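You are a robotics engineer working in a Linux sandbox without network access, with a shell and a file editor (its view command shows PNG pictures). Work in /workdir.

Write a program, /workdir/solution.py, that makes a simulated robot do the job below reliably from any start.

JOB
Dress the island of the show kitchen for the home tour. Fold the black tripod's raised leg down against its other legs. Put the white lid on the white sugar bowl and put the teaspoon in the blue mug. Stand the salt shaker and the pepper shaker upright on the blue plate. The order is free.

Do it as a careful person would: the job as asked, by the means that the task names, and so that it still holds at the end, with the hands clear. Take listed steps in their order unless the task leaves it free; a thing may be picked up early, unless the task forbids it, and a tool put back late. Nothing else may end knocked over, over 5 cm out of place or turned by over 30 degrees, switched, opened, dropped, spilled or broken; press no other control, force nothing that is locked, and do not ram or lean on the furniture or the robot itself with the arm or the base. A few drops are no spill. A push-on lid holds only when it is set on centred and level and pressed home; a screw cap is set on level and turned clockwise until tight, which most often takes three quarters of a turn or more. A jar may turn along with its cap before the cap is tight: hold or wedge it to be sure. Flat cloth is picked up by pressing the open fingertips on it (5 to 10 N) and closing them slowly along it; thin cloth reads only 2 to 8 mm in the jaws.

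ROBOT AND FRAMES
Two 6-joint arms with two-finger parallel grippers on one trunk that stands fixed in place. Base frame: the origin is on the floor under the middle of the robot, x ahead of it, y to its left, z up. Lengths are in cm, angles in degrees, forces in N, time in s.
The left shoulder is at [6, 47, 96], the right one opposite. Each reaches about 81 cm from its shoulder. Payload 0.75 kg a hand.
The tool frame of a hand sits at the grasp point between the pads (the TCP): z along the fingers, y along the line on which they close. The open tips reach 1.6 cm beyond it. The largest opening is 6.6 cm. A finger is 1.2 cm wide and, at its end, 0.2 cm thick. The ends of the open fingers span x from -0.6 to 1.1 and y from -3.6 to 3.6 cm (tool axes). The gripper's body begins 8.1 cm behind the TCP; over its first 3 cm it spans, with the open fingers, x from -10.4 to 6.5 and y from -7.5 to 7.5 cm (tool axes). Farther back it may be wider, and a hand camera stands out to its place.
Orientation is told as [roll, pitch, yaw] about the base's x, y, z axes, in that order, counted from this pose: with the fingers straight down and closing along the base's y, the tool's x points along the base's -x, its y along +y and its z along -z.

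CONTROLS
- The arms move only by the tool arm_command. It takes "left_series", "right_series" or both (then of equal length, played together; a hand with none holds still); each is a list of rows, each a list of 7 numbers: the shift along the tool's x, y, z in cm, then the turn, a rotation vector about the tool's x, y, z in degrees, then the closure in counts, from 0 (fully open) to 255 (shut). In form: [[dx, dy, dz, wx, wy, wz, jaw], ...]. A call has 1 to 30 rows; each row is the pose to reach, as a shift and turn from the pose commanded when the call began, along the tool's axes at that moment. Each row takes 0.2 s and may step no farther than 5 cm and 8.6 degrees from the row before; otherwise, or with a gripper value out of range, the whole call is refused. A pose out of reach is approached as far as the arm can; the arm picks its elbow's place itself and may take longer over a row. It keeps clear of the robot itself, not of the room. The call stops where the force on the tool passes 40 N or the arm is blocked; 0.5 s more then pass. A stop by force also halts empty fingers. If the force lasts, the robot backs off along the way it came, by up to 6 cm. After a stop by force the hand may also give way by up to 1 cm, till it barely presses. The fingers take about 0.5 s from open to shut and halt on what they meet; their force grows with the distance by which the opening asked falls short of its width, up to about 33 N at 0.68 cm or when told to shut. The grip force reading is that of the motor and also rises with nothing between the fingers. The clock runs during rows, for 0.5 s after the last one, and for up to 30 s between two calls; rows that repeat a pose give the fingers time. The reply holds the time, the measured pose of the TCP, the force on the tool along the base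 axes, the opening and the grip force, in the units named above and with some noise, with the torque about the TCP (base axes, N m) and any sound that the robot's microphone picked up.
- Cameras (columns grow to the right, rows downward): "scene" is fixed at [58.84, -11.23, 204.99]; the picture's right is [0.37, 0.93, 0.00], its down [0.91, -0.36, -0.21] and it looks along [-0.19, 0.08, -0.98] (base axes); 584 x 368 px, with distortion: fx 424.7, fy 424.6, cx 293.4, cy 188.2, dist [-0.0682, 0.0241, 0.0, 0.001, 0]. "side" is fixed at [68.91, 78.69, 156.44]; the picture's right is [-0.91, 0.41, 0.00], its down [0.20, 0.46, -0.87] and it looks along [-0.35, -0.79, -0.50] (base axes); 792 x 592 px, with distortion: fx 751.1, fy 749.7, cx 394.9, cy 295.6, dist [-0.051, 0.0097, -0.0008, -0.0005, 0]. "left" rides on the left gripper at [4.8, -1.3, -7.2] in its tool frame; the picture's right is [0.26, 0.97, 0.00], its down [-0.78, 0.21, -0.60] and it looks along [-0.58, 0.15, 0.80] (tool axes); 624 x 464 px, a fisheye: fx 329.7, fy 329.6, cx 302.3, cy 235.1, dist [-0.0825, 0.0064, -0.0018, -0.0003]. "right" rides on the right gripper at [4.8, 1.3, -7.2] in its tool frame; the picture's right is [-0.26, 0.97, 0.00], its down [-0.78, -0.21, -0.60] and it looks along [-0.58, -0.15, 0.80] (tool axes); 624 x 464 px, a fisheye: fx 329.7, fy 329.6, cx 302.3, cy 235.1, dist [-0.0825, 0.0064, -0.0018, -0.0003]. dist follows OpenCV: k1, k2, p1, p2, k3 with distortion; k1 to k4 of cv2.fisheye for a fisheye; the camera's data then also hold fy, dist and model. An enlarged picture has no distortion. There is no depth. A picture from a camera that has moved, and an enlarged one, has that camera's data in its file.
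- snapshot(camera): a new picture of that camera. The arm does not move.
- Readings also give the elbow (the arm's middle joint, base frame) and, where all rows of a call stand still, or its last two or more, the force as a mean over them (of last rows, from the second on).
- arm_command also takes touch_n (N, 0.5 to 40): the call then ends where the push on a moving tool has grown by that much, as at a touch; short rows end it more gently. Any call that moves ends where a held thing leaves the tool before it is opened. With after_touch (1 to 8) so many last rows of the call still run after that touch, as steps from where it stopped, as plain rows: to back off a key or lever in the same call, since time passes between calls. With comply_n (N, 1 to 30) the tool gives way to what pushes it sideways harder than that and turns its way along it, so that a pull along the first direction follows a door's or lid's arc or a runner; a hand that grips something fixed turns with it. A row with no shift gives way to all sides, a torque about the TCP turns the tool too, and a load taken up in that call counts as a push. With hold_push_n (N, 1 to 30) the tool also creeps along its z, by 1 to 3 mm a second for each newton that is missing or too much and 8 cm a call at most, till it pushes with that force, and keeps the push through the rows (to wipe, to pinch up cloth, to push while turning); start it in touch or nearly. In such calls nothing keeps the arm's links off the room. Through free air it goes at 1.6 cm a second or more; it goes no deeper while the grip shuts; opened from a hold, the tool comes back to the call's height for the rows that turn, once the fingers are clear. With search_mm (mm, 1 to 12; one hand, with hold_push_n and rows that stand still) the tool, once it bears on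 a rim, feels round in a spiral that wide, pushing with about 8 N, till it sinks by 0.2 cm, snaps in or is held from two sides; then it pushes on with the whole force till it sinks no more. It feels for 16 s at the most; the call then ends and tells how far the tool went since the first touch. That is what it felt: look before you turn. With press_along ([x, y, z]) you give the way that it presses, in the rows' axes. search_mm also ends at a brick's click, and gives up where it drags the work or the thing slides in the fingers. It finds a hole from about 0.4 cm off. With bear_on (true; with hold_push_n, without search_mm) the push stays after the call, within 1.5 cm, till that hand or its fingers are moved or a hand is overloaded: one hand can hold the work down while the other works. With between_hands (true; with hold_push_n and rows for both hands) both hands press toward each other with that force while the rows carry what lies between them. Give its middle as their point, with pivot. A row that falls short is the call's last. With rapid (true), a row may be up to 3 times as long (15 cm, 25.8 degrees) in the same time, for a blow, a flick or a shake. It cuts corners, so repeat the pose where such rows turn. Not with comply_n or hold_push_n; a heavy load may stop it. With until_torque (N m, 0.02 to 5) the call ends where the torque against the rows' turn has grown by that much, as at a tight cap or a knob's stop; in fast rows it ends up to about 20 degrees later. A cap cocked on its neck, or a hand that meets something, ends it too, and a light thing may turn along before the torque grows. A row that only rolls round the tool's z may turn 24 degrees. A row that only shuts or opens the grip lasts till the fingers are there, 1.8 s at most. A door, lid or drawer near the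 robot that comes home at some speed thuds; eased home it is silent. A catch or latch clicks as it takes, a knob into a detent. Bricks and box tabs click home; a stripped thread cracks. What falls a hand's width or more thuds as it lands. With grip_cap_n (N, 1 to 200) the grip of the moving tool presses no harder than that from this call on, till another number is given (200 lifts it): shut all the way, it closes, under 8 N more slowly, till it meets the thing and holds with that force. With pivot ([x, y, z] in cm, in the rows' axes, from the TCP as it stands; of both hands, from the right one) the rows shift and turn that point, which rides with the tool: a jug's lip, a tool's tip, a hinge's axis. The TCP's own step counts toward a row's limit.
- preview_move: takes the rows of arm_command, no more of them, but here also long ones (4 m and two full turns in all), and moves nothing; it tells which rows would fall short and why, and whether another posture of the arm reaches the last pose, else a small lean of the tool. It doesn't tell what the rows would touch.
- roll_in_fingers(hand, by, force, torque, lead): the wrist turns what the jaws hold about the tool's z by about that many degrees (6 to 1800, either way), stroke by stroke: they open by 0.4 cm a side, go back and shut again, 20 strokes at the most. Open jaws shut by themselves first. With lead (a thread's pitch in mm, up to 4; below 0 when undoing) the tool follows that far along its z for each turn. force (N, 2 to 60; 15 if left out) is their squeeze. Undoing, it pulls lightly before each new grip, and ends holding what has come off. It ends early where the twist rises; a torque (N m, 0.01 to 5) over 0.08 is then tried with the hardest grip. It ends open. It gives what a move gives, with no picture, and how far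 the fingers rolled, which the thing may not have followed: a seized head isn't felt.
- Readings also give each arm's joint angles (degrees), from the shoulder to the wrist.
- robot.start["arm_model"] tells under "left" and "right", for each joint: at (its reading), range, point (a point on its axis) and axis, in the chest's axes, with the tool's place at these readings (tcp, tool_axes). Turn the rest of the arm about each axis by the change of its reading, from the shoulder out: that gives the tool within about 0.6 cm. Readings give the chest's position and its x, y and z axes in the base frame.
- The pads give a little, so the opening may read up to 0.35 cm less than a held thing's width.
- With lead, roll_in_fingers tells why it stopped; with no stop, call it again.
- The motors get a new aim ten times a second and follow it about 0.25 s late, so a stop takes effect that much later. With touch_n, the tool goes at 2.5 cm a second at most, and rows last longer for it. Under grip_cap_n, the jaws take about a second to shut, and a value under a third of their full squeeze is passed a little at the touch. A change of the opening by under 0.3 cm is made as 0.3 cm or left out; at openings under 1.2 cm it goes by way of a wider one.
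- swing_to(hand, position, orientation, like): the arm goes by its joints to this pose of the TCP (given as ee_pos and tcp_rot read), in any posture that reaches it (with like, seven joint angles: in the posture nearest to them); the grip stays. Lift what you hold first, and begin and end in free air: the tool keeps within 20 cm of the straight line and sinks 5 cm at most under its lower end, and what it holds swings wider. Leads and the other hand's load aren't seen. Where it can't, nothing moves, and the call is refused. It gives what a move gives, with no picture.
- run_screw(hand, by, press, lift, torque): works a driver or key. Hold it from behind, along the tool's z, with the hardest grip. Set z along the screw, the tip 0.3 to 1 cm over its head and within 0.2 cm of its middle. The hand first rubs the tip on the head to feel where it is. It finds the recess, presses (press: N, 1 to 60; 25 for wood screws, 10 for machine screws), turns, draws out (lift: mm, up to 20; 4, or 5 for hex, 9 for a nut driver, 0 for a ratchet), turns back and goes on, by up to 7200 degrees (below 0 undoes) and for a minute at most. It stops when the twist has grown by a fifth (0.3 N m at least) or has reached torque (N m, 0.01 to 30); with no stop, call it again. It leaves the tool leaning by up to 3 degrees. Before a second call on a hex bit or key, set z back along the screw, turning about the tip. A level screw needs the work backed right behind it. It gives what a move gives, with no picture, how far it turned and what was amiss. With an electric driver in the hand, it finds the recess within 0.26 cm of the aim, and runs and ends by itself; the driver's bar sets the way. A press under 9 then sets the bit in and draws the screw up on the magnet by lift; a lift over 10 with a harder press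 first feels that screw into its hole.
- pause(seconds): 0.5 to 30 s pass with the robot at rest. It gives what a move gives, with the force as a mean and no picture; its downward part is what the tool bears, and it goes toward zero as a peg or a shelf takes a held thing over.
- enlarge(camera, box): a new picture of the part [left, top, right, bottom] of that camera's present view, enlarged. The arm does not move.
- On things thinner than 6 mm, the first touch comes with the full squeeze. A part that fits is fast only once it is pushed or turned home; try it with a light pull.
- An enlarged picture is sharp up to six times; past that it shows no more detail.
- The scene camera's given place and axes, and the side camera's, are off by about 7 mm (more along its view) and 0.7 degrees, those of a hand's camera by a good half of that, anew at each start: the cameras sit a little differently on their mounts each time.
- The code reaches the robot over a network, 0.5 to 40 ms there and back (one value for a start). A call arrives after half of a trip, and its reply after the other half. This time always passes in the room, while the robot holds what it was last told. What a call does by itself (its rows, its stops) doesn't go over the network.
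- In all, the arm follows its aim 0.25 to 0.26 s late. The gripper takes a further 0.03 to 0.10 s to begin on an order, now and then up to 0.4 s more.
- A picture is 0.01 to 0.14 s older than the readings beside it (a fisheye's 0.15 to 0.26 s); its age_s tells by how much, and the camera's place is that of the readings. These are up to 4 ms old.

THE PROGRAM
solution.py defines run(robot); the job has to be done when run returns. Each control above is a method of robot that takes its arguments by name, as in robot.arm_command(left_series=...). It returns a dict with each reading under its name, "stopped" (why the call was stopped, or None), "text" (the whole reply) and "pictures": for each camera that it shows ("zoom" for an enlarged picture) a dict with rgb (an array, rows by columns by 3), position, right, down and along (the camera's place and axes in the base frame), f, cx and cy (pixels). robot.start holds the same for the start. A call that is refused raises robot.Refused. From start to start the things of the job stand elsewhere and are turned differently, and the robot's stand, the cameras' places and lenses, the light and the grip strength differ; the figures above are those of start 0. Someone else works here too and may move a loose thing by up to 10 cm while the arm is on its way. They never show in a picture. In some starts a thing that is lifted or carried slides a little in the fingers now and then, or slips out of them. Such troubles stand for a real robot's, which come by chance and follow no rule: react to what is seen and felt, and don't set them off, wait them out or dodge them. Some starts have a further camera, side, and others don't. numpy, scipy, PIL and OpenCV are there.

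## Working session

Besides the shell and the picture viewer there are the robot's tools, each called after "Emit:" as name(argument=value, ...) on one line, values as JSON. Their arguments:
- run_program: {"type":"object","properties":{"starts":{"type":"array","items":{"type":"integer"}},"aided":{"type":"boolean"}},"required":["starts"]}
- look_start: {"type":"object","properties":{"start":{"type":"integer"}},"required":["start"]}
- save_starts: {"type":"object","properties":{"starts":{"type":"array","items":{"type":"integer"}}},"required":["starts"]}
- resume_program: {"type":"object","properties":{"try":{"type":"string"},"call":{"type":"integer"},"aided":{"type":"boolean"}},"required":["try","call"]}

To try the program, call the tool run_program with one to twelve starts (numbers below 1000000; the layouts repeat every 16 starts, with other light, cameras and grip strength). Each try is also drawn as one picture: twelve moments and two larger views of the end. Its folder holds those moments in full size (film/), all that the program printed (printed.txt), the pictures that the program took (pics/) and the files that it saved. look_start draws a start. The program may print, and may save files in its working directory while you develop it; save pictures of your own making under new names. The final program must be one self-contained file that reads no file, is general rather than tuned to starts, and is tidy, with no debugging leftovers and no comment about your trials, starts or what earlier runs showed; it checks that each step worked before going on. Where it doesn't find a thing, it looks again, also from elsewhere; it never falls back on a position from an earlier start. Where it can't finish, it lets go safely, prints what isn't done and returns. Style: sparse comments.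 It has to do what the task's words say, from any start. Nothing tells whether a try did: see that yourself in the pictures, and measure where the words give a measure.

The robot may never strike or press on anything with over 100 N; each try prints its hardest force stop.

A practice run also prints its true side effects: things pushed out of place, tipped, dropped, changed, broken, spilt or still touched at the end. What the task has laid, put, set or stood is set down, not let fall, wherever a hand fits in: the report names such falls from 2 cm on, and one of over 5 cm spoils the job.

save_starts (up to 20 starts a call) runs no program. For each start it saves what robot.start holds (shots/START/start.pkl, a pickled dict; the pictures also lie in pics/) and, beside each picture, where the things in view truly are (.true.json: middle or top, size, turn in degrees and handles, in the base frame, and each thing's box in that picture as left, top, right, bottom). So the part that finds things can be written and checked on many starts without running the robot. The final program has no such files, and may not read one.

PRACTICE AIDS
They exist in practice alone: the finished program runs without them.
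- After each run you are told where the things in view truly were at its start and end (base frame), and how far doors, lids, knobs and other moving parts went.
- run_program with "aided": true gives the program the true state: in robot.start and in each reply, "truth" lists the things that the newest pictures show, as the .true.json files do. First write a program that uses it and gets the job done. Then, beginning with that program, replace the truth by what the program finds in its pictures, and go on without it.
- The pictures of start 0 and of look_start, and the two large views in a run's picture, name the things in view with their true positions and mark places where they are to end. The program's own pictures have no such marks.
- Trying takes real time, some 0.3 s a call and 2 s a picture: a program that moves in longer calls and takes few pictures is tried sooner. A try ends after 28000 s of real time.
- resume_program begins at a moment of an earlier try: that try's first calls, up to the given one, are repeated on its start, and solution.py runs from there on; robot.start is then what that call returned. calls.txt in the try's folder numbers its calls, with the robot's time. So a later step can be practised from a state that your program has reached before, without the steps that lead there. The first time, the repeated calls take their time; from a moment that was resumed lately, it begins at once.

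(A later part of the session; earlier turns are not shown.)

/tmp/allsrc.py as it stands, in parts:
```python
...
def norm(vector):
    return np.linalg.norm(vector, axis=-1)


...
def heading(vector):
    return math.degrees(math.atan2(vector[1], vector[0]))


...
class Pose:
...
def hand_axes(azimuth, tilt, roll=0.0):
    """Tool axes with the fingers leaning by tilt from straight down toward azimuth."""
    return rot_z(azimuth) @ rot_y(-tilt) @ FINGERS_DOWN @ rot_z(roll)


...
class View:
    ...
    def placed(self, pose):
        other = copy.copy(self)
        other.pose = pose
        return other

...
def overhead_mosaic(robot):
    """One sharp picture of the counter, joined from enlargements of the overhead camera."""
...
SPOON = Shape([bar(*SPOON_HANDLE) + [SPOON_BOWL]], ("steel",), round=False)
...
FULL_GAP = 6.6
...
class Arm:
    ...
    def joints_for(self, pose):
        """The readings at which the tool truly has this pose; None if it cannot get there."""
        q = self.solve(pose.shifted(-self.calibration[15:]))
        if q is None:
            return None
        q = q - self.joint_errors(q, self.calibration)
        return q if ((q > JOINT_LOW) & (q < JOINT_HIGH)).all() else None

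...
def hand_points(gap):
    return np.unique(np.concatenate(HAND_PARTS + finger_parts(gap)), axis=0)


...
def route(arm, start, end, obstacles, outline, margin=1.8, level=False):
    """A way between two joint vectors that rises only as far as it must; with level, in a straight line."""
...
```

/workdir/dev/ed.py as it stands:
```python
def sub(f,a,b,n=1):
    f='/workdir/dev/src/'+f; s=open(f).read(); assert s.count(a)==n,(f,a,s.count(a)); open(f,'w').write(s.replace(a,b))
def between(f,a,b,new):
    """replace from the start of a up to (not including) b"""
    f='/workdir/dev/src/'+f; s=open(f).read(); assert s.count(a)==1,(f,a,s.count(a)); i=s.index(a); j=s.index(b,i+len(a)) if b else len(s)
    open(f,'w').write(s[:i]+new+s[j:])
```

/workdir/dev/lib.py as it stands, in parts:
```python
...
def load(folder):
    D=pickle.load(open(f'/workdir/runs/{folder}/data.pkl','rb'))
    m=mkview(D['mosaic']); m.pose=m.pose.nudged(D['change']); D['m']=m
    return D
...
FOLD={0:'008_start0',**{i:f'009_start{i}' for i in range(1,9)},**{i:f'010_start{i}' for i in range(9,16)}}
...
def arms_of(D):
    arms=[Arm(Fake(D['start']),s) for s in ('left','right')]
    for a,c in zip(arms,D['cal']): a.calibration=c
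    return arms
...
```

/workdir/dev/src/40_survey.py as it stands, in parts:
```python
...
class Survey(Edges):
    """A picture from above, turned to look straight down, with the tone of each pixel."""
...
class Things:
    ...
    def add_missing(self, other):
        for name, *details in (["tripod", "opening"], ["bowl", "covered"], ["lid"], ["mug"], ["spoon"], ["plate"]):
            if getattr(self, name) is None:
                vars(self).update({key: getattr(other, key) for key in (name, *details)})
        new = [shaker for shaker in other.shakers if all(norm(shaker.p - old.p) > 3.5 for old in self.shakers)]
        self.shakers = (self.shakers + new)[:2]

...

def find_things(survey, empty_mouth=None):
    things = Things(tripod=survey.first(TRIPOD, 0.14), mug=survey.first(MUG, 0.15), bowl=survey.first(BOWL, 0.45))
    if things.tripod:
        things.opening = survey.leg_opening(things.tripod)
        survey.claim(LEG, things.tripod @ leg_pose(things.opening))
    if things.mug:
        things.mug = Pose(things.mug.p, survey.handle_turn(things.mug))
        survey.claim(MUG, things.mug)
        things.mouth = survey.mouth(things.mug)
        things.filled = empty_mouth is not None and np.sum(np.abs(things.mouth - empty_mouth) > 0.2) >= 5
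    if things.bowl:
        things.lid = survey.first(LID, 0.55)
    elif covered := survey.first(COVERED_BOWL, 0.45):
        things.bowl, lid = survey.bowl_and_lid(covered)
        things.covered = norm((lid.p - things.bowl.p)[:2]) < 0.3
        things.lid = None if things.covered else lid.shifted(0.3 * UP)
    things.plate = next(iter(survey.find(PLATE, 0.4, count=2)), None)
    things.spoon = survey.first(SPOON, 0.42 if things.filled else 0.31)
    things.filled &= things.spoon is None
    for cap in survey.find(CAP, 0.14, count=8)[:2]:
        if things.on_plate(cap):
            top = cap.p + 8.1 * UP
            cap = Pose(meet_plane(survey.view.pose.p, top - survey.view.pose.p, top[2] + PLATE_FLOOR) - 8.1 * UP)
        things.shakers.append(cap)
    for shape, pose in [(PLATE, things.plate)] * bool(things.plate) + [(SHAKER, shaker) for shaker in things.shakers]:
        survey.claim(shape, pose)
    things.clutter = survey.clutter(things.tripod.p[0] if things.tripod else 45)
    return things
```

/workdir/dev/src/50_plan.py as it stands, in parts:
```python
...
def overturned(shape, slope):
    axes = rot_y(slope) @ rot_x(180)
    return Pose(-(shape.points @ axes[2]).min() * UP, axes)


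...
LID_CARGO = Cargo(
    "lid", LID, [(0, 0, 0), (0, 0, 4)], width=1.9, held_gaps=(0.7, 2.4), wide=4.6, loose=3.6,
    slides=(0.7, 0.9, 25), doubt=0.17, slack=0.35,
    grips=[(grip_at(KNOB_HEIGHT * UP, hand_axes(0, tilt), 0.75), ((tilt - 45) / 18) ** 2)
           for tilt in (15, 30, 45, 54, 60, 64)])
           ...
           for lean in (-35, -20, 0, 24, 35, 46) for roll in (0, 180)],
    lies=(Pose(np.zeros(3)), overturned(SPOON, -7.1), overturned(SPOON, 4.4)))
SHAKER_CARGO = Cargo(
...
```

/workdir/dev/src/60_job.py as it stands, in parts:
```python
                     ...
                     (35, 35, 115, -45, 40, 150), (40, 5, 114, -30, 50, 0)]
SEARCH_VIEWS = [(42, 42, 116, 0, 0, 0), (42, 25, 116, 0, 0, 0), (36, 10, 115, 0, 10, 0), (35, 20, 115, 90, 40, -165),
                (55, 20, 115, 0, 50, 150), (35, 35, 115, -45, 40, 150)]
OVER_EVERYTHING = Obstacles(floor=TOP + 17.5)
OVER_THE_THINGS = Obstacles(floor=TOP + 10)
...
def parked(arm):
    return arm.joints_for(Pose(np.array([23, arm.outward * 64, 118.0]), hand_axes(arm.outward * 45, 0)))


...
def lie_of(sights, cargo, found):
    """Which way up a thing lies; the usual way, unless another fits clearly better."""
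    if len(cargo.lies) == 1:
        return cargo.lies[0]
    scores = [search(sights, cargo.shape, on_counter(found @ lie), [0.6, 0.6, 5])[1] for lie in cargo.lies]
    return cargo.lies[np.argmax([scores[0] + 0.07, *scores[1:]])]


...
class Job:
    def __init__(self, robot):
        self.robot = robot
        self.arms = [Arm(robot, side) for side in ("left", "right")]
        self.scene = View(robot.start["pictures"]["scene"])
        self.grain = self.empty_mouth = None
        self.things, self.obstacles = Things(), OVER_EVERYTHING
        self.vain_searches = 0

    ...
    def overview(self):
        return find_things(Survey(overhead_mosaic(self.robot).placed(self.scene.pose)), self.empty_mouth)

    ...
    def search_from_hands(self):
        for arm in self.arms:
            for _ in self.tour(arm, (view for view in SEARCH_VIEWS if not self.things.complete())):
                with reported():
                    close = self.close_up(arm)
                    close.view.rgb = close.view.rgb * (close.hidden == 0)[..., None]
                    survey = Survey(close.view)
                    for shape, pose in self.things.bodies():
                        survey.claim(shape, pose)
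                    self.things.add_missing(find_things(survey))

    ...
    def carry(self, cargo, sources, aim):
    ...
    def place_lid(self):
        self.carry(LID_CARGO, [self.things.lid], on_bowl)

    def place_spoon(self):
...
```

View /tmp/a.png

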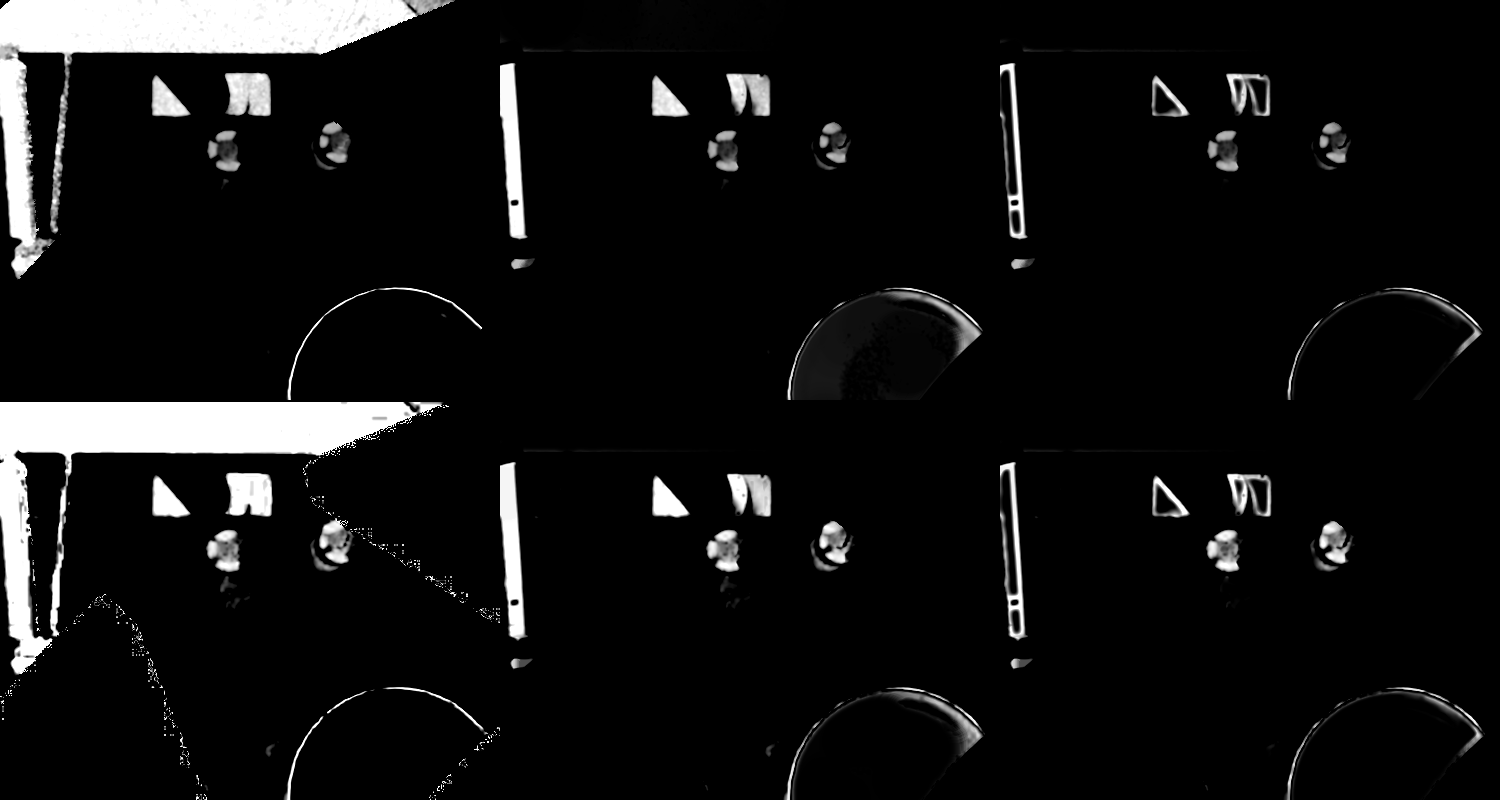

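```bash
cd /workdir/dev; cat > /tmp/e6.py <<'EOF'
import sys; sys.path.insert(0,'/workdir/dev')
from ed import *
f='60_job.py'
between(f,'SEARCH_VIEWS = [','OVER_EVERYTHING = ','''SEARCH_VIEWS = [(38, 25, 128, 0, 35, -150), (46, 45, 124, 0, 35, -150), (54, 35, 120, 0, 35, -150),
                (30, 35, 122, 0, 35, -150), (30, 15, 124, 0, 35, -150), (38, 5, 124, 0, 50, -150),
                (55, 20, 115, 0, 50, -150)]
''')
sub('50_plan.py','overturned(SPOON, -7.1), overturned(SPOON, 4.4)','overturned(SPOON, 4.4)')
sub(f,'scores[0] + 0.07','scores[0] + 0.04')
sub('40_survey.py','def find_things(survey, empty_mouth=None):\n','def find_things(survey, lid_set=False, empty_mouth=None):\n    """A lid counts as on only once it has been set down properly; the mug as filled once its mouth has changed."""\n')
sub('40_survey.py','things.covered = norm(','things.covered = lid_set and norm(')
sub(f,'''        return find_things(Survey(overhead_mosaic(self.robot).placed(self.scene.pose)), self.empty_mouth)''','''        return find_things(Survey(overhead_mosaic(self.robot).placed(self.scene.pose)), self.lid_set, self.empty_mouth)''')
sub(f,'add_missing(find_things(survey))','add_missing(find_things(survey, self.lid_set))')
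sub(f,'self.vain_searches = 0','self.lid_set, self.vain_searches = False, 0')
sub(f,'''        self.carry(LID_CARGO, [self.things.lid], on_bowl)
''','''        self.lid_set = False
        self.carry(LID_CARGO, [self.things.lid], on_bowl)
        self.lid_set = True
''')
EOF
python /tmp/e6.py; ./build.sh dev/t_log.py; cat > t_tmp.py <<'EOF'
from lib import *
D=load(FOLD[1]); arms=arms_of(D)
for a in arms:
    a.read=parked(a)
    for x,y,z,tu,ti,ro in SEARCH_VIEWS:
        p=np.array([x,y*a.outward,z],float); q=a.joints_for(Pose(p,hand_axes(heading(p-a.shoulder)-tu*a.outward,ti,ro*a.outward)))
        path=q is not None and route(a,a.read,q,OVER_EVERYTHING,hand_points(FULL_GAP)); print(q,path and len(path)); a.read=q if path else a.read
EOF
python t_tmp.py; cp -r src src_v16
```

```text
[ -34.86   -5.01   58.43    0.21   92.14 -149.8 ] 53
[  -3.22   -7.6    70.3     0.21   82.84 -149.8 ] 24
[ -14.39    8.46   59.02    0.21   78.06 -149.8 ] 16
[ -26.94  -32.79   95.34    0.23   82.99 -149.83] 28
[ -53.48   -7.69   70.39    0.21   82.83 -149.8 ] 24
[ -53.05    7.71   59.05    0.21   63.78 -149.8 ] 16
[ -29.21    9.4    74.59    0.22   46.54 -149.81] 28
[ 34.07  -4.69  57.61   0.48  94.88 148.42] 52
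[  2.44  -7.3   69.54   0.47  85.57 148.43] 24
[ 13.6    8.71  58.24   0.48  80.8  148.43] 16
[ 26.16 -32.39  94.59   0.46  85.7  148.44] 28
[ 52.68  -7.36  69.61   0.48  85.56 148.42] 24
[ 52.25   7.98  58.26   0.48  66.53 148.42] 16
[ 28.41   9.63  73.85   0.47  49.29 148.43] 28
```

Emit:
run_program(starts=[30,31,32,33,34,35,36,37,38,39,40,41])

```text
start 30: the program ran to its end; ended at 607 s after 269 calls; force stops 0; side effects: none; picture: runs/017_start30/film.png
truly, at the start (base frame, cm): third tripod leg middle [33.1, -2.3, 102.1], turned to 45.0 degrees (shut 0.0, open 52.0); sugar bowl lid middle [42.8, -11.6, 93.3], turned 46.0 degrees; sugar bowl middle [57.5, -13.0, 94.7], turned -68.0 degrees; teaspoon middle [31.7, -34.7, 92.2], turned 112.0 degrees; pepper shaker middle [32.4, 19.6, 95.9], turned -154.0 degrees; side plate top [56.3, 29.7, 92.1], turned -15.0 degrees; salt shaker middle [33.5, 40.6, 95.9], turned -51.0 degrees; mug middle [45.9, -29.4, 96.2], turned -74.0 degrees; dial middle [57.5, -50.0, 96.3], turned to 0.0 degrees (shut 0.0, open 355.0); kitchen timer middle [57.5, -50.0, 93.2], turned -90.0 degrees; price card middle [57.5, -66.0, 96.2], turned -93.0 degrees; side plate middle [56.3, 29.7, 92.5], turned -15.0 degrees; slice of bread middle [63.3, -33.5, 92.8]; toaster cancel button middle [67.5, -50.0, 95.3], slid to -0.0 (shut 0.0, open 0.2); side plate middle [63.4, -33.5, 92.5], turned -90.0 degrees; toaster browning dial middle [67.2, -56.0, 95.3], turned to 100.0 degrees (shut 0.0, open 250.0)
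truly, at the end (base frame, cm): third tripod leg middle [30.5, -1.6, 95.2], turned to -0.0 degrees (shut 0.0, open 52.0); sugar bowl lid middle [57.6, -13.0, 99.1], turned 38.0 degrees; sugar bowl middle [57.5, -13.0, 94.7], turned -68.0 degrees; teaspoon middle [47.9, -27.0, 98.8], turned -166.0 degrees; pepper shaker middle [54.9, 27.2, 96.5], turned -109.0 degrees; side plate top [56.3, 29.7, 92.1], turned -15.0 degrees; salt shaker middle [56.3, 32.6, 96.5], turned -51.0 degrees; price card middle [57.5, -66.0, 96.2], turned -93.0 degrees; dial middle [57.5, -50.0, 96.3], turned to 0.0 degrees (shut 0.0, open 355.0)
truly, parts that move: third tripod leg turns from 0 (shut) to 52 (open) degrees: 45 at the start, -0 to 45 on the way, -0 at the end; dial turns from 0 (shut) to 355 (open) degrees: 0 at the start, 0 to 0 on the way, 0 at the end; toaster cancel button slides from 0 (shut) to 2 (open) mm: -0 at the start, -0 to -0 on the way, -0 at the end; toaster browning dial turns from 0 (shut) to 250 (open) degrees: 100 at the start, 100 to 100 on the way, 100 at the end; tripod extension slides from 0 (shut) to 150 (open) mm: 0 at the start, 0 to 0.1 on the way, 0 at the end; tripod thumb screw turns from 0 (shut) to 120 (open) degrees: 0 at the start, 0 to 0 on the way, 0 at the end; first tripod leg turns from 0 (shut) to 52 (open) degrees: 7.7 at the start, 7.4 to 7.7 on the way, 7.4 at the end; phone clamp jaw slides from 0 (shut) to 28 (open) mm: -0 at the start, -0 to -0 on the way, -0 at the end
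The island is dressed.

start 31: the program ran to its end; ended at 2466 s after 736 calls; force stops 0; side effects: none; picture: runs/017_start31/film.png
truly, at the start (base frame, cm): third tripod leg middle [33.1, -2.3, 102.1], turned to 45.0 degrees (shut 0.0, open 52.0); sugar bowl lid middle [43.5, -11.2, 93.3], turned -44.0 degrees; sugar bowl middle [61.5, -12.2, 94.7], turned -109.0 degrees; teaspoon middle [42.2, -21.3, 92.2], turned 8.0 degrees; pepper shaker middle [36.8, 23.2, 95.9], turned -55.0 degrees; side plate top [55.0, 29.7, 92.1], turned -25.0 degrees; salt shaker middle [32.1, 30.7, 95.9], turned -41.0 degrees; mug middle [43.2, -33.0, 96.2], turned 88.0 degrees; dial middle [57.5, -50.0, 96.3], turned to 0.0 degrees (shut 0.0, open 355.0); kitchen timer middle [57.5, -50.0, 93.2], turned -90.0 degrees; side plate middle [55.0, 29.7, 92.5], turned -25.0 degrees; price card middle [57.5, -66.0, 96.2], turned -93.0 degrees; slice of bread middle [63.3, -33.5, 92.8]; toaster cancel button middle [67.5, -50.0, 95.3], slid to -0.0 (shut 0.0, open 0.2); side plate middle [63.4, -33.5, 92.5], turned -90.0 degrees; toaster browning dial middle [67.2, -56.0, 95.3], turned to 100.0 degrees (shut 0.0, open 250.0)
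truly, at the end (base frame, cm): third tripod leg middle [30.5, -1.5, 95.2], turned to -0.0 degrees (shut 0.0, open 52.0); sugar bowl lid middle [61.6, -12.1, 99.1], turned -74.0 degrees; sugar bowl middle [61.5, -12.2, 94.7], turned -109.0 degrees; teaspoon middle [44.3, -32.6, 98.7], turned -123.0 degrees; mug blue top [43.2, -34.8, 92.2], turned 88.0 degrees; pepper shaker middle [61.1, 30.1, 96.5], turned -52.0 degrees; side plate top [56.0, 29.9, 92.1], turned -30.0 degrees; salt shaker middle [57.3, 32.4, 96.5], turned -43.0 degrees; price card middle [57.5, -66.0, 96.2], turned -93.0 degrees; mug middle [43.2, -33.0, 96.2], turned 88.0 degrees; dial middle [57.5, -50.0, 96.3], turned to 0.0 degrees (shut 0.0, open 355.0)
truly, parts that move: third tripod leg turns from 0 (shut) to 52 (open) degrees: 45 at the start, -0 to 45 on the way, -0 at the end; dial turns from 0 (shut) to 355 (open) degrees: 0 at the start, 0 to 0 on the way, 0 at the end; toaster cancel button slides from 0 (shut) to 2 (open) mm: -0 at the start, -0 to -0 on the way, -0 at the end; toaster browning dial turns from 0 (shut) to 250 (open) degrees: 100 at the start, 100 to 100 on the way, 100 at the end; tripod extension slides from 0 (shut) to 150 (open) mm: 0 at the start, 0 to 0.1 on the way, 0 at the end; tripod thumb screw turns from 0 (shut) to 120 (open) degrees: 0 at the start, 0 to 0 on the way, 0 at the end; first tripod leg turns from 0 (shut) to 52 (open) degrees: 7.7 at the start, 6.9 to 7.7 on the way, 6.9 at the end; phone clamp jaw slides from 0 (shut) to 28 (open) mm: -0 at the start, -0 to -0 on the way, -0 at the end
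Trying to stand the second shaker on the plate: the shaker is not where it was
Trying to stand the second shaker on the plate: the shaker is not where it was
Trying to stand the second shaker on the plate: the shaker is not where it was
Trying to stand the second shaker on the plate: the shaker is not where it was
Trying to stand the second shaker on the plate: the shaker is not where it was
Not done: stand the second shaker on the plate

start 32: the program ran to its end; ended at 769 s after 350 calls; force stops 0; side effects: none; picture: runs/017_start32/film.png
truly, at the start (base frame, cm): third tripod leg middle [38.1, -17.3, 102.1], turned to 45.0 degrees (shut 0.0, open 52.0); sugar bowl lid middle [36.6, -29.8, 93.3], turned 167.0 degrees; sugar bowl middle [54.8, -27.6, 94.7], turned 173.0 degrees; teaspoon middle [42.0, -42.8, 92.2], turned -65.0 degrees; mug blue top [53.1, -45.0, 92.2], turned -94.0 degrees; pepper shaker middle [38.8, 6.7, 95.9], turned -53.0 degrees; side plate top [65.4, 3.2, 92.1], turned 18.0 degrees; salt shaker middle [47.6, 23.3, 95.9], turned -103.0 degrees; second tripod leg middle [35.8, -17.8, 92.8], turned to 2.2 degrees (shut 0.0, open 52.0); first tripod leg middle [35.4, -13.5, 93.0], turned to 7.7 degrees (shut 0.0, open 52.0); phone tripod middle [54.1, -14.0, 94.8], turned 97.0 degrees; tripod extension middle [59.0, -13.5, 95.1], slid to 0.0 (shut 0.0, open 15.0); mug middle [53.0, -46.8, 96.2], turned -94.0 degrees
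truly, at the end (base frame, cm): third tripod leg middle [35.5, -16.6, 95.3], turned to 0.0 degrees (shut 0.0, open 52.0); sugar bowl lid middle [54.9, -27.6, 99.1], turned 166.0 degrees; sugar bowl middle [54.8, -27.6, 94.7], turned 173.0 degrees; teaspoon middle [55.4, -44.4, 98.7], turned -167.0 degrees; mug blue top [53.1, -45.0, 92.2], turned -94.0 degrees; pepper shaker middle [66.8, 5.6, 96.5], turned 37.0 degrees; side plate top [65.4, 3.2, 92.1], turned 18.0 degrees; salt shaker middle [62.9, 1.7, 96.5], turned -118.0 degrees; mug middle [53.0, -46.8, 96.2], turned -94.0 degrees
truly, parts that move: third tripod leg turns from 0 (shut) to 52 (open) degrees: 45 at the start, 0 to 45 on the way, 0 at the end; second tripod leg turns from 0 (shut) to 52 (open) degrees: 2.2 at the start, 1.2 to 2.2 on the way, 1.2 at the end; first tripod leg turns from 0 (shut) to 52 (open) degrees: 7.7 at the start, 7.6 to 7.7 on the way, 7.6 at the end; tripod extension slides from 0 (shut) to 150 (open) mm: 0 at the start, 0 to 0 on the way, 0 at the end; dial turns from 0 (shut) to 355 (open) degrees: 0 at the start, 0 to 0 on the way, 0 at the end; tripod thumb screw turns from 0 (shut) to 120 (open) degrees: 0 at the start, 0 to 0 on the way, 0 at the end; phone clamp jaw slides from 0 (shut) to 28 (open) mm: -0 at the start, -0 to -0 on the way, -0 at the end; tripod head turns from 0 (shut) to 85 (open) degrees: 85 at the start, 85 to 85 on the way, 85 at the end
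The island is dressed.

start 33: the program ran to its end; ended at 648 s after 282 calls; force stops 0; side effects: none; picture: runs/017_start33/film.png
truly, at the start (base frame, cm): third tripod leg middle [33.1, -2.3, 102.1], turned to 45.0 degrees (shut 0.0, open 52.0); sugar bowl lid middle [35.0, -10.2, 93.3], turned -102.0 degrees; sugar bowl middle [65.8, -13.4, 94.7], turned -162.0 degrees; teaspoon middle [38.6, -25.4, 92.2], turned -60.0 degrees; pepper shaker middle [31.2, 17.7, 95.9], turned 135.0 degrees; side plate top [62.7, 28.7, 92.1], turned 133.0 degrees; salt shaker middle [42.2, 34.9, 95.9], turned 15.0 degrees; mug middle [42.0, -40.2, 96.2], turned -92.0 degrees; dial middle [57.5, -50.0, 96.3], turned to 0.0 degrees (shut 0.0, open 355.0); kitchen timer middle [57.5, -50.0, 93.2], turned -90.0 degrees; price card middle [57.5, -66.0, 96.2], turned -93.0 degrees; slice of bread middle [63.3, -33.5, 92.8]; toaster cancel button middle [67.5, -50.0, 95.3], slid to -0.0 (shut 0.0, open 0.2); side plate middle [63.4, -33.5, 92.5], turned -90.0 degrees; toaster browning dial middle [67.2, -56.0, 95.3], turned to 100.0 degrees (shut 0.0, open 250.0); side plate middle [62.7, 28.7, 92.5], turned 133.0 degrees
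truly, at the end (base frame, cm): third tripod leg middle [30.5, -1.6, 95.2], turned to -0.0 degrees (shut 0.0, open 52.0); sugar bowl lid middle [65.8, -13.4, 99.1], turned -147.0 degrees; sugar bowl middle [65.8, -13.4, 94.7], turned -162.0 degrees; teaspoon middle [44.1, -37.3, 98.7], turned -152.0 degrees; mug blue top [42.0, -38.4, 92.2], turned -92.0 degrees; pepper shaker middle [62.8, 25.8, 96.5], turned -165.0 degrees; side plate top [62.7, 28.7, 92.1], turned 133.0 degrees; salt shaker middle [60.2, 30.1, 96.5], turned 45.0 degrees; mug middle [42.0, -40.2, 96.2], turned -92.0 degrees; price card middle [57.5, -66.0, 96.2], turned -93.0 degrees; dial middle [57.5, -50.0, 96.3], turned to 0.0 degrees (shut 0.0, open 355.0)
truly, parts that move: third tripod leg turns from 0 (shut) to 52 (open) degrees: 45 at the start, -0 to 45 on the way, -0 at the end; dial turns from 0 (shut) to 355 (open) degrees: 0 at the start, 0 to 0 on the way, 0 at the end; toaster cancel button slides from 0 (shut) to 2 (open) mm: -0 at the start, -0 to -0 on the way, -0 at the end; toaster browning dial turns from 0 (shut) to 250 (open) degrees: 100 at the start, 100 to 100 on the way, 100 at the end; tripod extension slides from 0 (shut) to 150 (open) mm: 0 at the start, 0 to 0 on the way, 0 at the end; tripod thumb screw turns from 0 (shut) to 120 (open) degrees: 0 at the start, 0 to 0 on the way, 0 at the end; first tripod leg turns from 0 (shut) to 52 (open) degrees: 7.7 at the start, 7.2 to 7.7 on the way, 7.3 at the end; phone clamp jaw slides from 0 (shut) to 28 (open) mm: -0 at the start, -0 to -0 on the way, -0 at the end
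The island is dressed.

start 34: the program ran to its end; ended at 1009 s after 432 calls; force stops 0; side effects: none; picture: runs/017_start34/film.png
truly, at the start (base frame, cm): third tripod leg middle [43.1, -2.3, 102.1], turned to 45.0 degrees (shut 0.0, open 52.0); sugar bowl lid middle [56.6, -13.0, 93.3], turned -152.0 degrees; sugar bowl middle [71.5, -12.8, 94.7], turned -53.0 degrees; teaspoon middle [42.9, -12.2, 92.2], turned 44.0 degrees; mug blue top [50.5, -35.7, 92.2], turned 149.0 degrees; pepper shaker middle [48.7, 17.5, 95.9], turned 35.0 degrees; side plate top [66.2, 27.5, 92.1], turned -161.0 degrees; salt shaker middle [48.2, 27.2, 95.9], turned 127.0 degrees; first tripod leg middle [40.4, 1.5, 93.0], turned to 7.7 degrees (shut 0.0, open 52.0); second tripod leg middle [40.8, -2.8, 92.8], turned to 2.2 degrees (shut 0.0, open 52.0); mug middle [49.0, -34.8, 96.2], turned 149.0 degrees; phone tripod middle [59.1, 1.0, 94.8], turned 97.0 degrees
truly, at the end (base frame, cm): third tripod leg middle [40.5, -1.6, 95.3], turned to -0.0 degrees (shut 0.0, open 52.0); sugar bowl lid middle [71.5, -12.9, 99.1], turned -134.0 degrees; sugar bowl middle [71.5, -12.8, 94.7], turned -53.0 degrees; teaspoon middle [51.8, -37.4, 98.6], turned 132.0 degrees; mug blue top [50.5, -35.7, 92.2], turned 149.0 degrees; pepper shaker middle [67.7, 30.0, 96.5], turned 20.0 degrees; side plate top [66.2, 27.5, 92.1], turned -161.0 degrees; salt shaker middle [63.8, 26.1, 96.5], turned 100.0 degrees
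truly, parts that move: third tripod leg turns from 0 (shut) to 52 (open) degrees: 45 at the start, -0 to 45 on the way, -0 at the end; first tripod leg turns from 0 (shut) to 52 (open) degrees: 7.7 at the start, 7.7 to 7.7 on the way, 7.7 at the end; second tripod leg turns from 0 (shut) to 52 (open) degrees: 2.2 at the start, 1.3 to 2.2 on the way, 1.3 at the end; tripod extension slides from 0 (shut) to 150 (open) mm: 0 at the start, 0 to 0.1 on the way, 0.1 at the end; tripod thumb screw turns from 0 (shut) to 120 (open) degrees: 0 at the start, 0 to 0 on the way, 0 at the end; phone clamp jaw slides from 0 (shut) to 28 (open) mm: -0 at the start, -0 to -0 on the way, -0 at the end; tripod head turns from 0 (shut) to 85 (open) degrees: 85 at the start, 85 to 85 on the way, 85 at the end; dial turns from 0 (shut) to 355 (open) degrees: 0 at the start, 0 to 0 on the way, 0 at the end
Trying to put the lid on the bowl: the right arm stopped: stopped in row 5 (right hand): the held thing left the tool; the commanded pose is now the measured one
Trying to put the lid on the bowl: the lid is not where it was
Trying to put the lid on the bowl: the lid is not where it was
Trying to put the lid on the bowl: the lid is not where it was
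The island is dressed.

start 35: the program ran to its end; ended at 907 s after 375 calls; force stops 0; side effects: none; picture: runs/017_start35/film.png
truly, at the start (base frame, cm): third tripod leg middle [33.1, 7.7, 102.1], turned to 45.0 degrees (shut 0.0, open 52.0); sugar bowl lid middle [44.3, -8.6, 93.3], turned 86.0 degrees; sugar bowl middle [58.4, -4.4, 94.7], turned 122.0 degrees; teaspoon middle [31.9, -11.2, 92.2], turned -89.0 degrees; mug blue top [45.8, -27.3, 92.2], turned 145.0 degrees; pepper shaker middle [45.7, 36.5, 95.9], turned 72.0 degrees; side plate top [63.0, 28.4, 92.1], turned -89.0 degrees; salt shaker middle [44.9, 45.6, 95.9], turned 50.0 degrees; first tripod leg middle [30.4, 11.5, 93.0], turned to 7.7 degrees (shut 0.0, open 52.0); second tripod leg middle [30.8, 7.2, 92.8], turned to 2.2 degrees (shut 0.0, open 52.0); phone tripod middle [49.1, 11.0, 94.8], turned 97.0 degrees; mug middle [44.3, -26.3, 96.2], turned 145.0 degrees; dial middle [57.5, -40.0, 96.3], turned to 0.0 degrees (shut 0.0, open 355.0); price card middle [57.5, -56.0, 96.2], turned -93.0 degrees; tripod extension middle [54.0, 11.5, 95.1], slid to 0.0 (shut 0.0, open 15.0); kitchen timer middle [57.5, -40.0, 93.2], turned -90.0 degrees
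truly, at the end (base frame, cm): third tripod leg middle [30.5, 8.3, 95.2], turned to -0.0 degrees (shut 0.0, open 52.0); sugar bowl lid middle [44.3, -8.6, 93.3], turned 86.0 degrees; sugar bowl middle [58.4, -4.4, 94.7], turned 122.0 degrees; teaspoon middle [45.1, -25.8, 98.3], turned -81.0 degrees; mug blue top [45.8, -27.3, 92.2], turned 145.0 degrees; pepper shaker middle [65.4, 29.7, 96.5], turned 43.0 degrees; side plate top [63.0, 28.4, 92.1], turned -89.0 degrees; salt shaker middle [60.6, 26.9, 96.5], turned 5.0 degrees; price card middle [57.5, -56.0, 96.2], turned -93.0 degrees
truly, parts that move: third tripod leg turns from 0 (shut) to 52 (open) degrees: 45 at the start, -0 to 45 on the way, -0 at the end; first tripod leg turns from 0 (shut) to 52 (open) degrees: 7.7 at the start, 7.4 to 8.2 on the way, 7.4 at the end; second tripod leg turns from 0 (shut) to 52 (open) degrees: 2.2 at the start, 0 to 2.2 on the way, 0 at the end; dial turns from 0 (shut) to 355 (open) degrees: 0 at the start, 0 to 0 on the way, 0 at the end; tripod extension slides from 0 (shut) to 150 (open) mm: 0 at the start, 0 to 0.1 on the way, 0.1 at the end; toaster browning dial turns from 0 (shut) to 250 (open) degrees: 100 at the start, 100 to 100 on the way, 100 at the end; toaster cancel button slides from 0 (shut) to 2 (open) mm: -0 at the start, -0 to -0 on the way, -0 at the end; tripod thumb screw turns from 0 (shut) to 120 (open) degrees: 0 at the start, 0 to 0 on the way, 0 at the end
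Trying to put the lid on the bowl: the lid is not where it was
Trying to put the lid on the bowl: the lid is not where it was
Trying to put the lid on the bowl: the lid is not where it was
Trying to put the lid on the bowl: the lid is not where it was
Trying to put the lid on the bowl: the lid is not where it was
Trying to put the teaspoon in the mug: the teaspoon is not where it was
Not done: put the lid on the bowl

start 36: the program ran to its end; ended at 647 s after 292 calls; force stops 0; side effects: none; picture: runs/017_start36/film.png
truly, at the start (base frame, cm): third tripod leg middle [43.1, -12.3, 102.1], turned to 45.0 degrees (shut 0.0, open 52.0); sugar bowl lid middle [54.9, -22.1, 93.3], turned 86.0 degrees; sugar bowl middle [71.6, -26.6, 94.7], turned 11.0 degrees; teaspoon middle [42.6, -32.7, 92.2], turned -79.0 degrees; mug blue top [54.7, -38.7, 92.2], turned -60.0 degrees; pepper shaker middle [46.7, 6.7, 95.9], turned 39.0 degrees; side plate top [66.1, 11.4, 92.1], turned -111.0 degrees; salt shaker middle [47.8, 26.2, 95.9], turned -112.0 degrees; second tripod leg middle [40.8, -12.8, 92.8], turned to 2.2 degrees (shut 0.0, open 52.0); first tripod leg middle [40.4, -8.5, 93.0], turned to 7.7 degrees (shut 0.0, open 52.0); phone tripod middle [59.1, -9.0, 94.8], turned 97.0 degrees; mug middle [55.6, -40.2, 96.2], turned -60.0 degrees; tripod extension middle [64.0, -8.5, 95.1], slid to 0.0 (shut 0.0, open 15.0)
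truly, at the end (base frame, cm): third tripod leg middle [40.5, -11.6, 95.3], turned to -0.0 degrees (shut 0.0, open 52.0); sugar bowl lid middle [71.7, -26.6, 99.1], turned 101.0 degrees; sugar bowl middle [71.6, -26.6, 94.7], turned 11.0 degrees; teaspoon middle [52.7, -39.8, 98.5], turned 33.0 degrees; mug blue top [54.7, -38.7, 92.2], turned -60.0 degrees; pepper shaker middle [68.5, 12.7, 96.5], turned 25.0 degrees; side plate top [66.1, 11.4, 92.1], turned -111.0 degrees; salt shaker middle [63.4, 11.4, 96.5], turned -143.0 degrees
truly, parts that move: third tripod leg turns from 0 (shut) to 52 (open) degrees: 45 at the start, -0 to 45 on the way, -0 at the end; second tripod leg turns from 0 (shut) to 52 (open) degrees: 2.2 at the start, 1.2 to 2.2 on the way, 1.2 at the end; first tripod leg turns from 0 (shut) to 52 (open) degrees: 7.7 at the start, 7.5 to 7.7 on the way, 7.5 at the end; tripod extension slides from 0 (shut) to 150 (open) mm: 0 at the start, 0 to 0 on the way, 0 at the end; tripod thumb screw turns from 0 (shut) to 120 (open) degrees: 0 at the start, 0 to 0 on the way, 0 at the end; phone clamp jaw slides from 0 (shut) to 28 (open) mm: -0 at the start, -0 to -0 on the way, -0 at the end; tripod head turns from 0 (shut) to 85 (open) degrees: 85 at the start, 85 to 85 on the way, 85 at the end; dial turns from 0 (shut) to 355 (open) degrees: 0 at the start, 0 to 0 on the way, 0 at the end
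The island is dressed.

start 37: the program ran to its end; ended at 591 s after 271 calls; force stops 0; side effects: none; picture: runs/017_start37/film.png
truly, at the start (base frame, cm): third tripod leg middle [33.1, -12.3, 102.1], turned to 45.0 degrees (shut 0.0, open 52.0); sugar bowl lid middle [40.0, -25.0, 93.3], turned -48.0 degrees; sugar bowl middle [64.6, -24.6, 94.7], turned 42.0 degrees; teaspoon middle [33.2, -43.2, 92.2], turned -97.0 degrees; mug blue top [44.2, -45.1, 92.2], turned -109.0 degrees; pepper shaker middle [36.0, 4.7, 95.9], turned -12.0 degrees; side plate top [62.2, 18.5, 92.1], turned 176.0 degrees; salt shaker middle [42.2, 33.5, 95.9], turned -130.0 degrees; second tripod leg middle [30.8, -12.8, 92.8], turned to 2.2 degrees (shut 0.0, open 52.0); first tripod leg middle [30.4, -8.5, 93.0], turned to 7.7 degrees (shut 0.0, open 52.0); phone tripod middle [49.1, -9.0, 94.8], turned 97.0 degrees; tripod extension middle [54.0, -8.5, 95.1], slid to 0.0 (shut 0.0, open 15.0); mug middle [43.6, -46.8, 96.2], turned -109.0 degrees; tripod thumb screw middle [62.7, -4.6, 95.6], turned to 0.0 degrees (shut 0.0, open 120.0); phone clamp jaw middle [66.3, -7.0, 99.1], slid to -0.0 (shut 0.0, open 2.8)
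truly, at the end (base frame, cm): third tripod leg middle [30.5, -11.6, 95.3], turned to -0.0 degrees (shut 0.0, open 52.0); sugar bowl lid middle [64.7, -24.6, 99.1], turned -32.0 degrees; sugar bowl middle [64.6, -24.6, 94.7], turned 42.0 degrees; teaspoon middle [43.5, -47.5, 98.7], turned 77.0 degrees; mug blue top [44.2, -45.1, 92.2], turned -109.0 degrees; pepper shaker middle [64.7, 19.8, 96.5], turned 63.0 degrees; side plate top [62.2, 18.5, 92.1], turned 176.0 degrees; salt shaker middle [59.4, 18.5, 96.5], turned -175.0 degrees; mug middle [43.6, -46.8, 96.2], turned -109.0 degrees; dial middle [57.5, -60.0, 96.3], turned to 0.0 degrees (shut 0.0, open 355.0); kitchen timer middle [57.5, -60.0, 93.2], turned -90.0 degrees; price card middle [57.5, -76.0, 96.2], turned -93.0 degrees
truly, parts that move: third tripod leg turns from 0 (shut) to 52 (open) degrees: 45 at the start, -0 to 45 on the way, -0 at the end; second tripod leg turns from 0 (shut) to 52 (open) degrees: 2.2 at the start, 1.2 to 2.2 on the way, 1.2 at the end; first tripod leg turns from 0 (shut) to 52 (open) degrees: 7.7 at the start, 7.5 to 7.7 on the way, 7.5 at the end; tripod extension slides from 0 (shut) to 150 (open) mm: 0 at the start, 0 to 0.1 on the way, 0 at the end; tripod thumb screw turns from 0 (shut) to 120 (open) degrees: 0 at the start, 0 to 0 on the way, 0 at the end; phone clamp jaw slides from 0 (shut) to 28 (open) mm: -0 at the start, -0 to -0 on the way, -0 at the end; dial turns from 0 (shut) to 355 (open) degrees: 0 at the start, 0 to 0 on the way, 0 at the end; tripod head turns from 0 (shut) to 85 (open) degrees: 85 at the start, 85 to 85 on the way, 85 at the end
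The island is dressed.

start 38: the program ran to its end; ended at 644 s after 271 calls; force stops 0; side effects: none; picture: runs/017_start38/film.png
truly, at the start (base frame, cm): third tripod leg middle [33.1, -2.3, 102.1], turned to 45.0 degrees (shut 0.0, open 52.0); sugar bowl lid middle [35.1, -11.0, 93.3], turned -137.0 degrees; sugar bowl middle [64.6, -14.1, 94.7], turned -94.0 degrees; teaspoon middle [36.7, -26.8, 92.2], turned -58.0 degrees; mug blue top [47.7, -38.8, 92.2], turned -95.0 degrees; pepper shaker middle [32.4, 17.9, 95.9], turned -85.0 degrees; side plate top [54.3, 33.0, 92.1], turned -8.0 degrees; salt shaker middle [31.7, 26.2, 95.9], turned -53.0 degrees; mug middle [47.5, -40.6, 96.2], turned -95.0 degrees; dial middle [57.5, -50.0, 96.3], turned to 0.0 degrees (shut 0.0, open 355.0); kitchen timer middle [57.5, -50.0, 93.2], turned -90.0 degrees; side plate middle [54.3, 33.0, 92.5], turned -8.0 degrees; price card middle [57.5, -66.0, 96.2], turned -93.0 degrees; slice of bread middle [63.3, -33.5, 92.8]; toaster cancel button middle [67.5, -50.0, 95.3], slid to -0.0 (shut 0.0, open 0.2); side plate middle [63.4, -33.5, 92.5], turned -90.0 degrees
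truly, at the end (base frame, cm): third tripod leg middle [30.5, -1.7, 95.2], turned to -0.0 degrees (shut 0.0, open 52.0); sugar bowl lid middle [64.7, -14.1, 99.1], turned 178.0 degrees; sugar bowl middle [64.6, -14.1, 94.7], turned -94.0 degrees; teaspoon middle [50.5, -38.1, 99.0], turned -163.0 degrees; mug blue top [47.7, -38.8, 92.2], turned -95.0 degrees; pepper shaker middle [54.4, 36.0, 96.5], turned -70.0 degrees; side plate top [54.3, 33.0, 92.1], turned -8.0 degrees; salt shaker middle [53.0, 30.5, 96.5], turned -56.0 degrees; price card middle [57.5, -66.0, 96.2], turned -93.0 degrees; mug middle [47.5, -40.6, 96.2], turned -95.0 degrees; dial middle [57.5, -50.0, 96.3], turned to 0.0 degrees (shut 0.0, open 355.0); kitchen timer middle [57.5, -50.0, 93.2], turned -90.0 degrees
truly, parts that move: third tripod leg turns from 0 (shut) to 52 (open) degrees: 45 at the start, -0 to 45 on the way, -0 at the end; dial turns from 0 (shut) to 355 (open) degrees: 0 at the start, 0 to 0 on the way, 0 at the end; toaster cancel button slides from 0 (shut) to 2 (open) mm: -0 at the start, -0 to -0 on the way, -0 at the end; toaster browning dial turns from 0 (shut) to 250 (open) degrees: 100 at the start, 100 to 100 on the way, 100 at the end; tripod extension slides from 0 (shut) to 150 (open) mm: 0 at the start, 0 to 0 on the way, 0 at the end; tripod thumb screw turns from 0 (shut) to 120 (open) degrees: 0 at the start, 0 to 0 on the way, 0 at the end; first tripod leg turns from 0 (shut) to 52 (open) degrees: 7.7 at the start, 7.5 to 7.7 on the way, 7.6 at the end; phone clamp jaw slides from 0 (shut) to 28 (open) mm: -0 at the start, -0 to -0 on the way, -0 at the end
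The island is dressed.

start 39: the program ran to its end; ended at 688 s after 274 calls; force stops 0; side effects: none; picture: runs/017_start39/film.png
truly, at the start (base frame, cm): third tripod leg middle [38.1, 2.7, 102.1], turned to 45.0 degrees (shut 0.0, open 52.0); sugar bowl lid middle [55.7, -9.6, 93.3], turned -1.0 degrees; sugar bowl middle [70.5, -9.9, 94.7], turned 163.0 degrees; teaspoon middle [37.9, -6.1, 92.2], turned -117.0 degrees; mug blue top [51.3, -25.6, 92.2], turned -116.0 degrees; pepper shaker middle [43.9, 23.8, 95.9], turned 72.0 degrees; side plate top [62.4, 30.2, 92.1], turned 8.0 degrees; salt shaker middle [36.2, 24.9, 95.9], turned -59.0 degrees; first tripod leg middle [35.4, 6.5, 93.0], turned to 7.7 degrees (shut 0.0, open 52.0); second tripod leg middle [35.8, 2.2, 92.8], turned to 2.2 degrees (shut 0.0, open 52.0); mug middle [50.5, -27.2, 96.2], turned -116.0 degrees; phone tripod middle [54.1, 6.0, 94.8], turned 97.0 degrees; dial middle [62.5, -45.0, 96.3], turned to 0.0 degrees (shut 0.0, open 355.0); kitchen timer middle [62.5, -45.0, 93.2], turned -90.0 degrees; tripod extension middle [59.0, 6.5, 95.1], slid to 0.0 (shut 0.0, open 15.0); price card middle [62.5, -61.0, 96.2], turned -93.0 degrees
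truly, at the end (base frame, cm): third tripod leg middle [35.5, 3.5, 95.3], turned to -0.0 degrees (shut 0.0, open 52.0); sugar bowl lid middle [70.4, -10.0, 99.1], turned 29.0 degrees; sugar bowl middle [70.5, -9.9, 94.7], turned 163.0 degrees; teaspoon middle [51.0, -24.0, 98.3], turned -75.0 degrees; mug blue top [51.3, -25.6, 92.2], turned -116.0 degrees; pepper shaker middle [60.0, 28.8, 96.5], turned 57.0 degrees; side plate top [62.4, 30.2, 92.1], turned 8.0 degrees; salt shaker middle [64.0, 32.7, 96.5], turned -59.0 degrees
truly, parts that move: third tripod leg turns from 0 (shut) to 52 (open) degrees: 45 at the start, -0 to 45 on the way, -0 at the end; first tripod leg turns from 0 (shut) to 52 (open) degrees: 7.7 at the start, 7.5 to 7.7 on the way, 7.5 at the end; second tripod leg turns from 0 (shut) to 52 (open) degrees: 2.2 at the start, 1.2 to 2.2 on the way, 1.2 at the end; dial turns from 0 (shut) to 355 (open) degrees: 0 at the start, 0 to 0 on the way, 0 at the end; tripod extension slides from 0 (shut) to 150 (open) mm: 0 at the start, 0 to 0 on the way, 0 at the end; tripod thumb screw turns from 0 (shut) to 120 (open) degrees: 0 at the start, 0 to 0 on the way, 0 at the end; phone clamp jaw slides from 0 (shut) to 28 (open) mm: -0 at the start, -0 to -0 on the way, -0 at the end; tripod head turns from 0 (shut) to 85 (open) degrees: 85 at the start, 85 to 85 on the way, 85 at the end
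The island is dressed.

start 40: the program ran to its end; ended at 694 s after 302 calls; force stops 0; side effects: none; picture: runs/017_start40/film.png
truly, at the start (base frame, cm): third tripod leg middle [38.1, -7.3, 102.1], turned to 45.0 degrees (shut 0.0, open 52.0); sugar bowl lid middle [44.0, -18.0, 93.3], turned -90.0 degrees; sugar bowl middle [68.4, -19.2, 94.7], turned 34.0 degrees; teaspoon middle [38.4, -36.0, 92.2], turned -112.0 degrees; pepper shaker middle [44.4, 13.5, 95.9], turned -33.0 degrees; side plate top [62.5, 22.4, 92.1], turned -60.0 degrees; salt shaker middle [42.3, 33.7, 95.9], turned 169.0 degrees; mug middle [50.1, -35.3, 96.2], turned -121.0 degrees; dial middle [62.5, -55.0, 96.3], turned to 0.0 degrees (shut 0.0, open 355.0); kitchen timer middle [62.5, -55.0, 93.2], turned -90.0 degrees; price card middle [62.5, -71.0, 96.2], turned -93.0 degrees
truly, at the end (base frame, cm): third tripod leg middle [35.5, -6.5, 95.2], turned to -0.0 degrees (shut 0.0, open 52.0); sugar bowl lid middle [68.4, -19.3, 99.1], turned -90.0 degrees; sugar bowl middle [68.4, -19.2, 94.7], turned 35.0 degrees; teaspoon middle [52.7, -32.3, 98.7], turned -137.0 degrees; mug blue top [51.0, -33.8, 92.2], turned -121.0 degrees; pepper shaker middle [64.0, 24.9, 96.5], turned -49.0 degrees; side plate top [62.5, 22.4, 92.1], turned -60.0 degrees; salt shaker middle [60.0, 21.1, 96.5], turned 139.0 degrees
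truly, parts that move: third tripod leg turns from 0 (shut) to 52 (open) degrees: 45 at the start, -0 to 45 on the way, -0 at the end; dial turns from 0 (shut) to 355 (open) degrees: 0 at the start, 0 to 0 on the way, 0 at the end; first tripod leg turns from 0 (shut) to 52 (open) degrees: 7.7 at the start, 7.1 to 7.7 on the way, 7.2 at the end; tripod extension slides from 0 (shut) to 150 (open) mm: 0 at the start, 0 to 0.1 on the way, 0 at the end; tripod thumb screw turns from 0 (shut) to 120 (open) degrees: 0 at the start, 0 to 0 on the way, 0 at the end; second tripod leg turns from 0 (shut) to 52 (open) degrees: 2.2 at the start, 0.9 to 2.2 on the way, 0.9 at the end; phone clamp jaw slides from 0 (shut) to 28 (open) mm: -0 at the start, -0 to -0 on the way, -0 at the end; tripod head turns from 0 (shut) to 85 (open) degrees: 85 at the start, 85 to 85 on the way, 85 at the end
Trying to put the teaspoon in the mug: the right arm stopped: stopped in row 6 (right hand): the held thing left the tool; the commanded pose is now the measured one
The island is dressed.

start 41: the program ran to its end; ended at 608 s after 281 calls; force stops 0; side effects: none; picture: runs/017_start41/film.png
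truly, at the start (base frame, cm): third tripod leg middle [38.1, -7.3, 102.1], turned to 45.0 degrees (shut 0.0, open 52.0); sugar bowl lid middle [44.8, -15.6, 93.3], turned -124.0 degrees; sugar bowl middle [70.4, -16.9, 94.7], turned -168.0 degrees; teaspoon middle [38.1, -33.6, 92.2], turned 30.0 degrees; mug blue top [52.2, -29.3, 92.2], turned -81.0 degrees; pepper shaker middle [40.7, 18.6, 95.9], turned -20.0 degrees; side plate top [57.8, 28.4, 92.1], turned 103.0 degrees; salt shaker middle [41.7, 32.0, 95.9], turned -134.0 degrees; mug middle [52.5, -31.1, 96.2], turned -81.0 degrees; dial middle [62.5, -55.0, 96.3], turned to 0.0 degrees (shut 0.0, open 355.0); kitchen timer middle [62.5, -55.0, 93.2], turned -90.0 degrees; side plate middle [57.8, 28.4, 92.5], turned 103.0 degrees; price card middle [62.5, -71.0, 96.2], turned -93.0 degrees
truly, at the end (base frame, cm): third tripod leg middle [35.5, -6.6, 95.3], turned to -0.0 degrees (shut 0.0, open 52.0); sugar bowl lid middle [70.3, -16.8, 99.1], turned -124.0 degrees; sugar bowl middle [70.4, -16.9, 94.7], turned -168.0 degrees; teaspoon middle [50.4, -27.5, 98.8], turned -45.0 degrees; mug blue top [52.2, -29.3, 92.2], turned -81.0 degrees; pepper shaker middle [56.4, 30.8, 96.5], turned -5.0 degrees; side plate top [57.8, 28.4, 92.1], turned 103.0 degrees; salt shaker middle [56.4, 25.7, 96.5], turned -104.0 degrees
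truly, parts that move: third tripod leg turns from 0 (shut) to 52 (open) degrees: 45 at the start, -0 to 45 on the way, -0 at the end; dial turns from 0 (shut) to 355 (open) degrees: 0 at the start, 0 to 0 on the way, 0 at the end; first tripod leg turns from 0 (shut) to 52 (open) degrees: 7.7 at the start, 7.7 to 7.7 on the way, 7.7 at the end; tripod extension slides from 0 (shut) to 150 (open) mm: 0 at the start, 0 to 0.1 on the way, 0 at the end; tripod thumb screw turns from 0 (shut) to 120 (open) degrees: 0 at the start, 0 to 0 on the way, 0 at the end; second tripod leg turns from 0 (shut) to 52 (open) degrees: 2.2 at the start, 1.1 to 2.2 on the way, 1.1 at the end; phone clamp jaw slides from 0 (shut) to 28 (open) mm: -0 at the start, -0 to -0 on the way, -0 at the end; tripod head turns from 0 (shut) to 85 (open) degrees: 85 at the start, 85 to 85 on the way, 85 at the end
The island is dressed.
```

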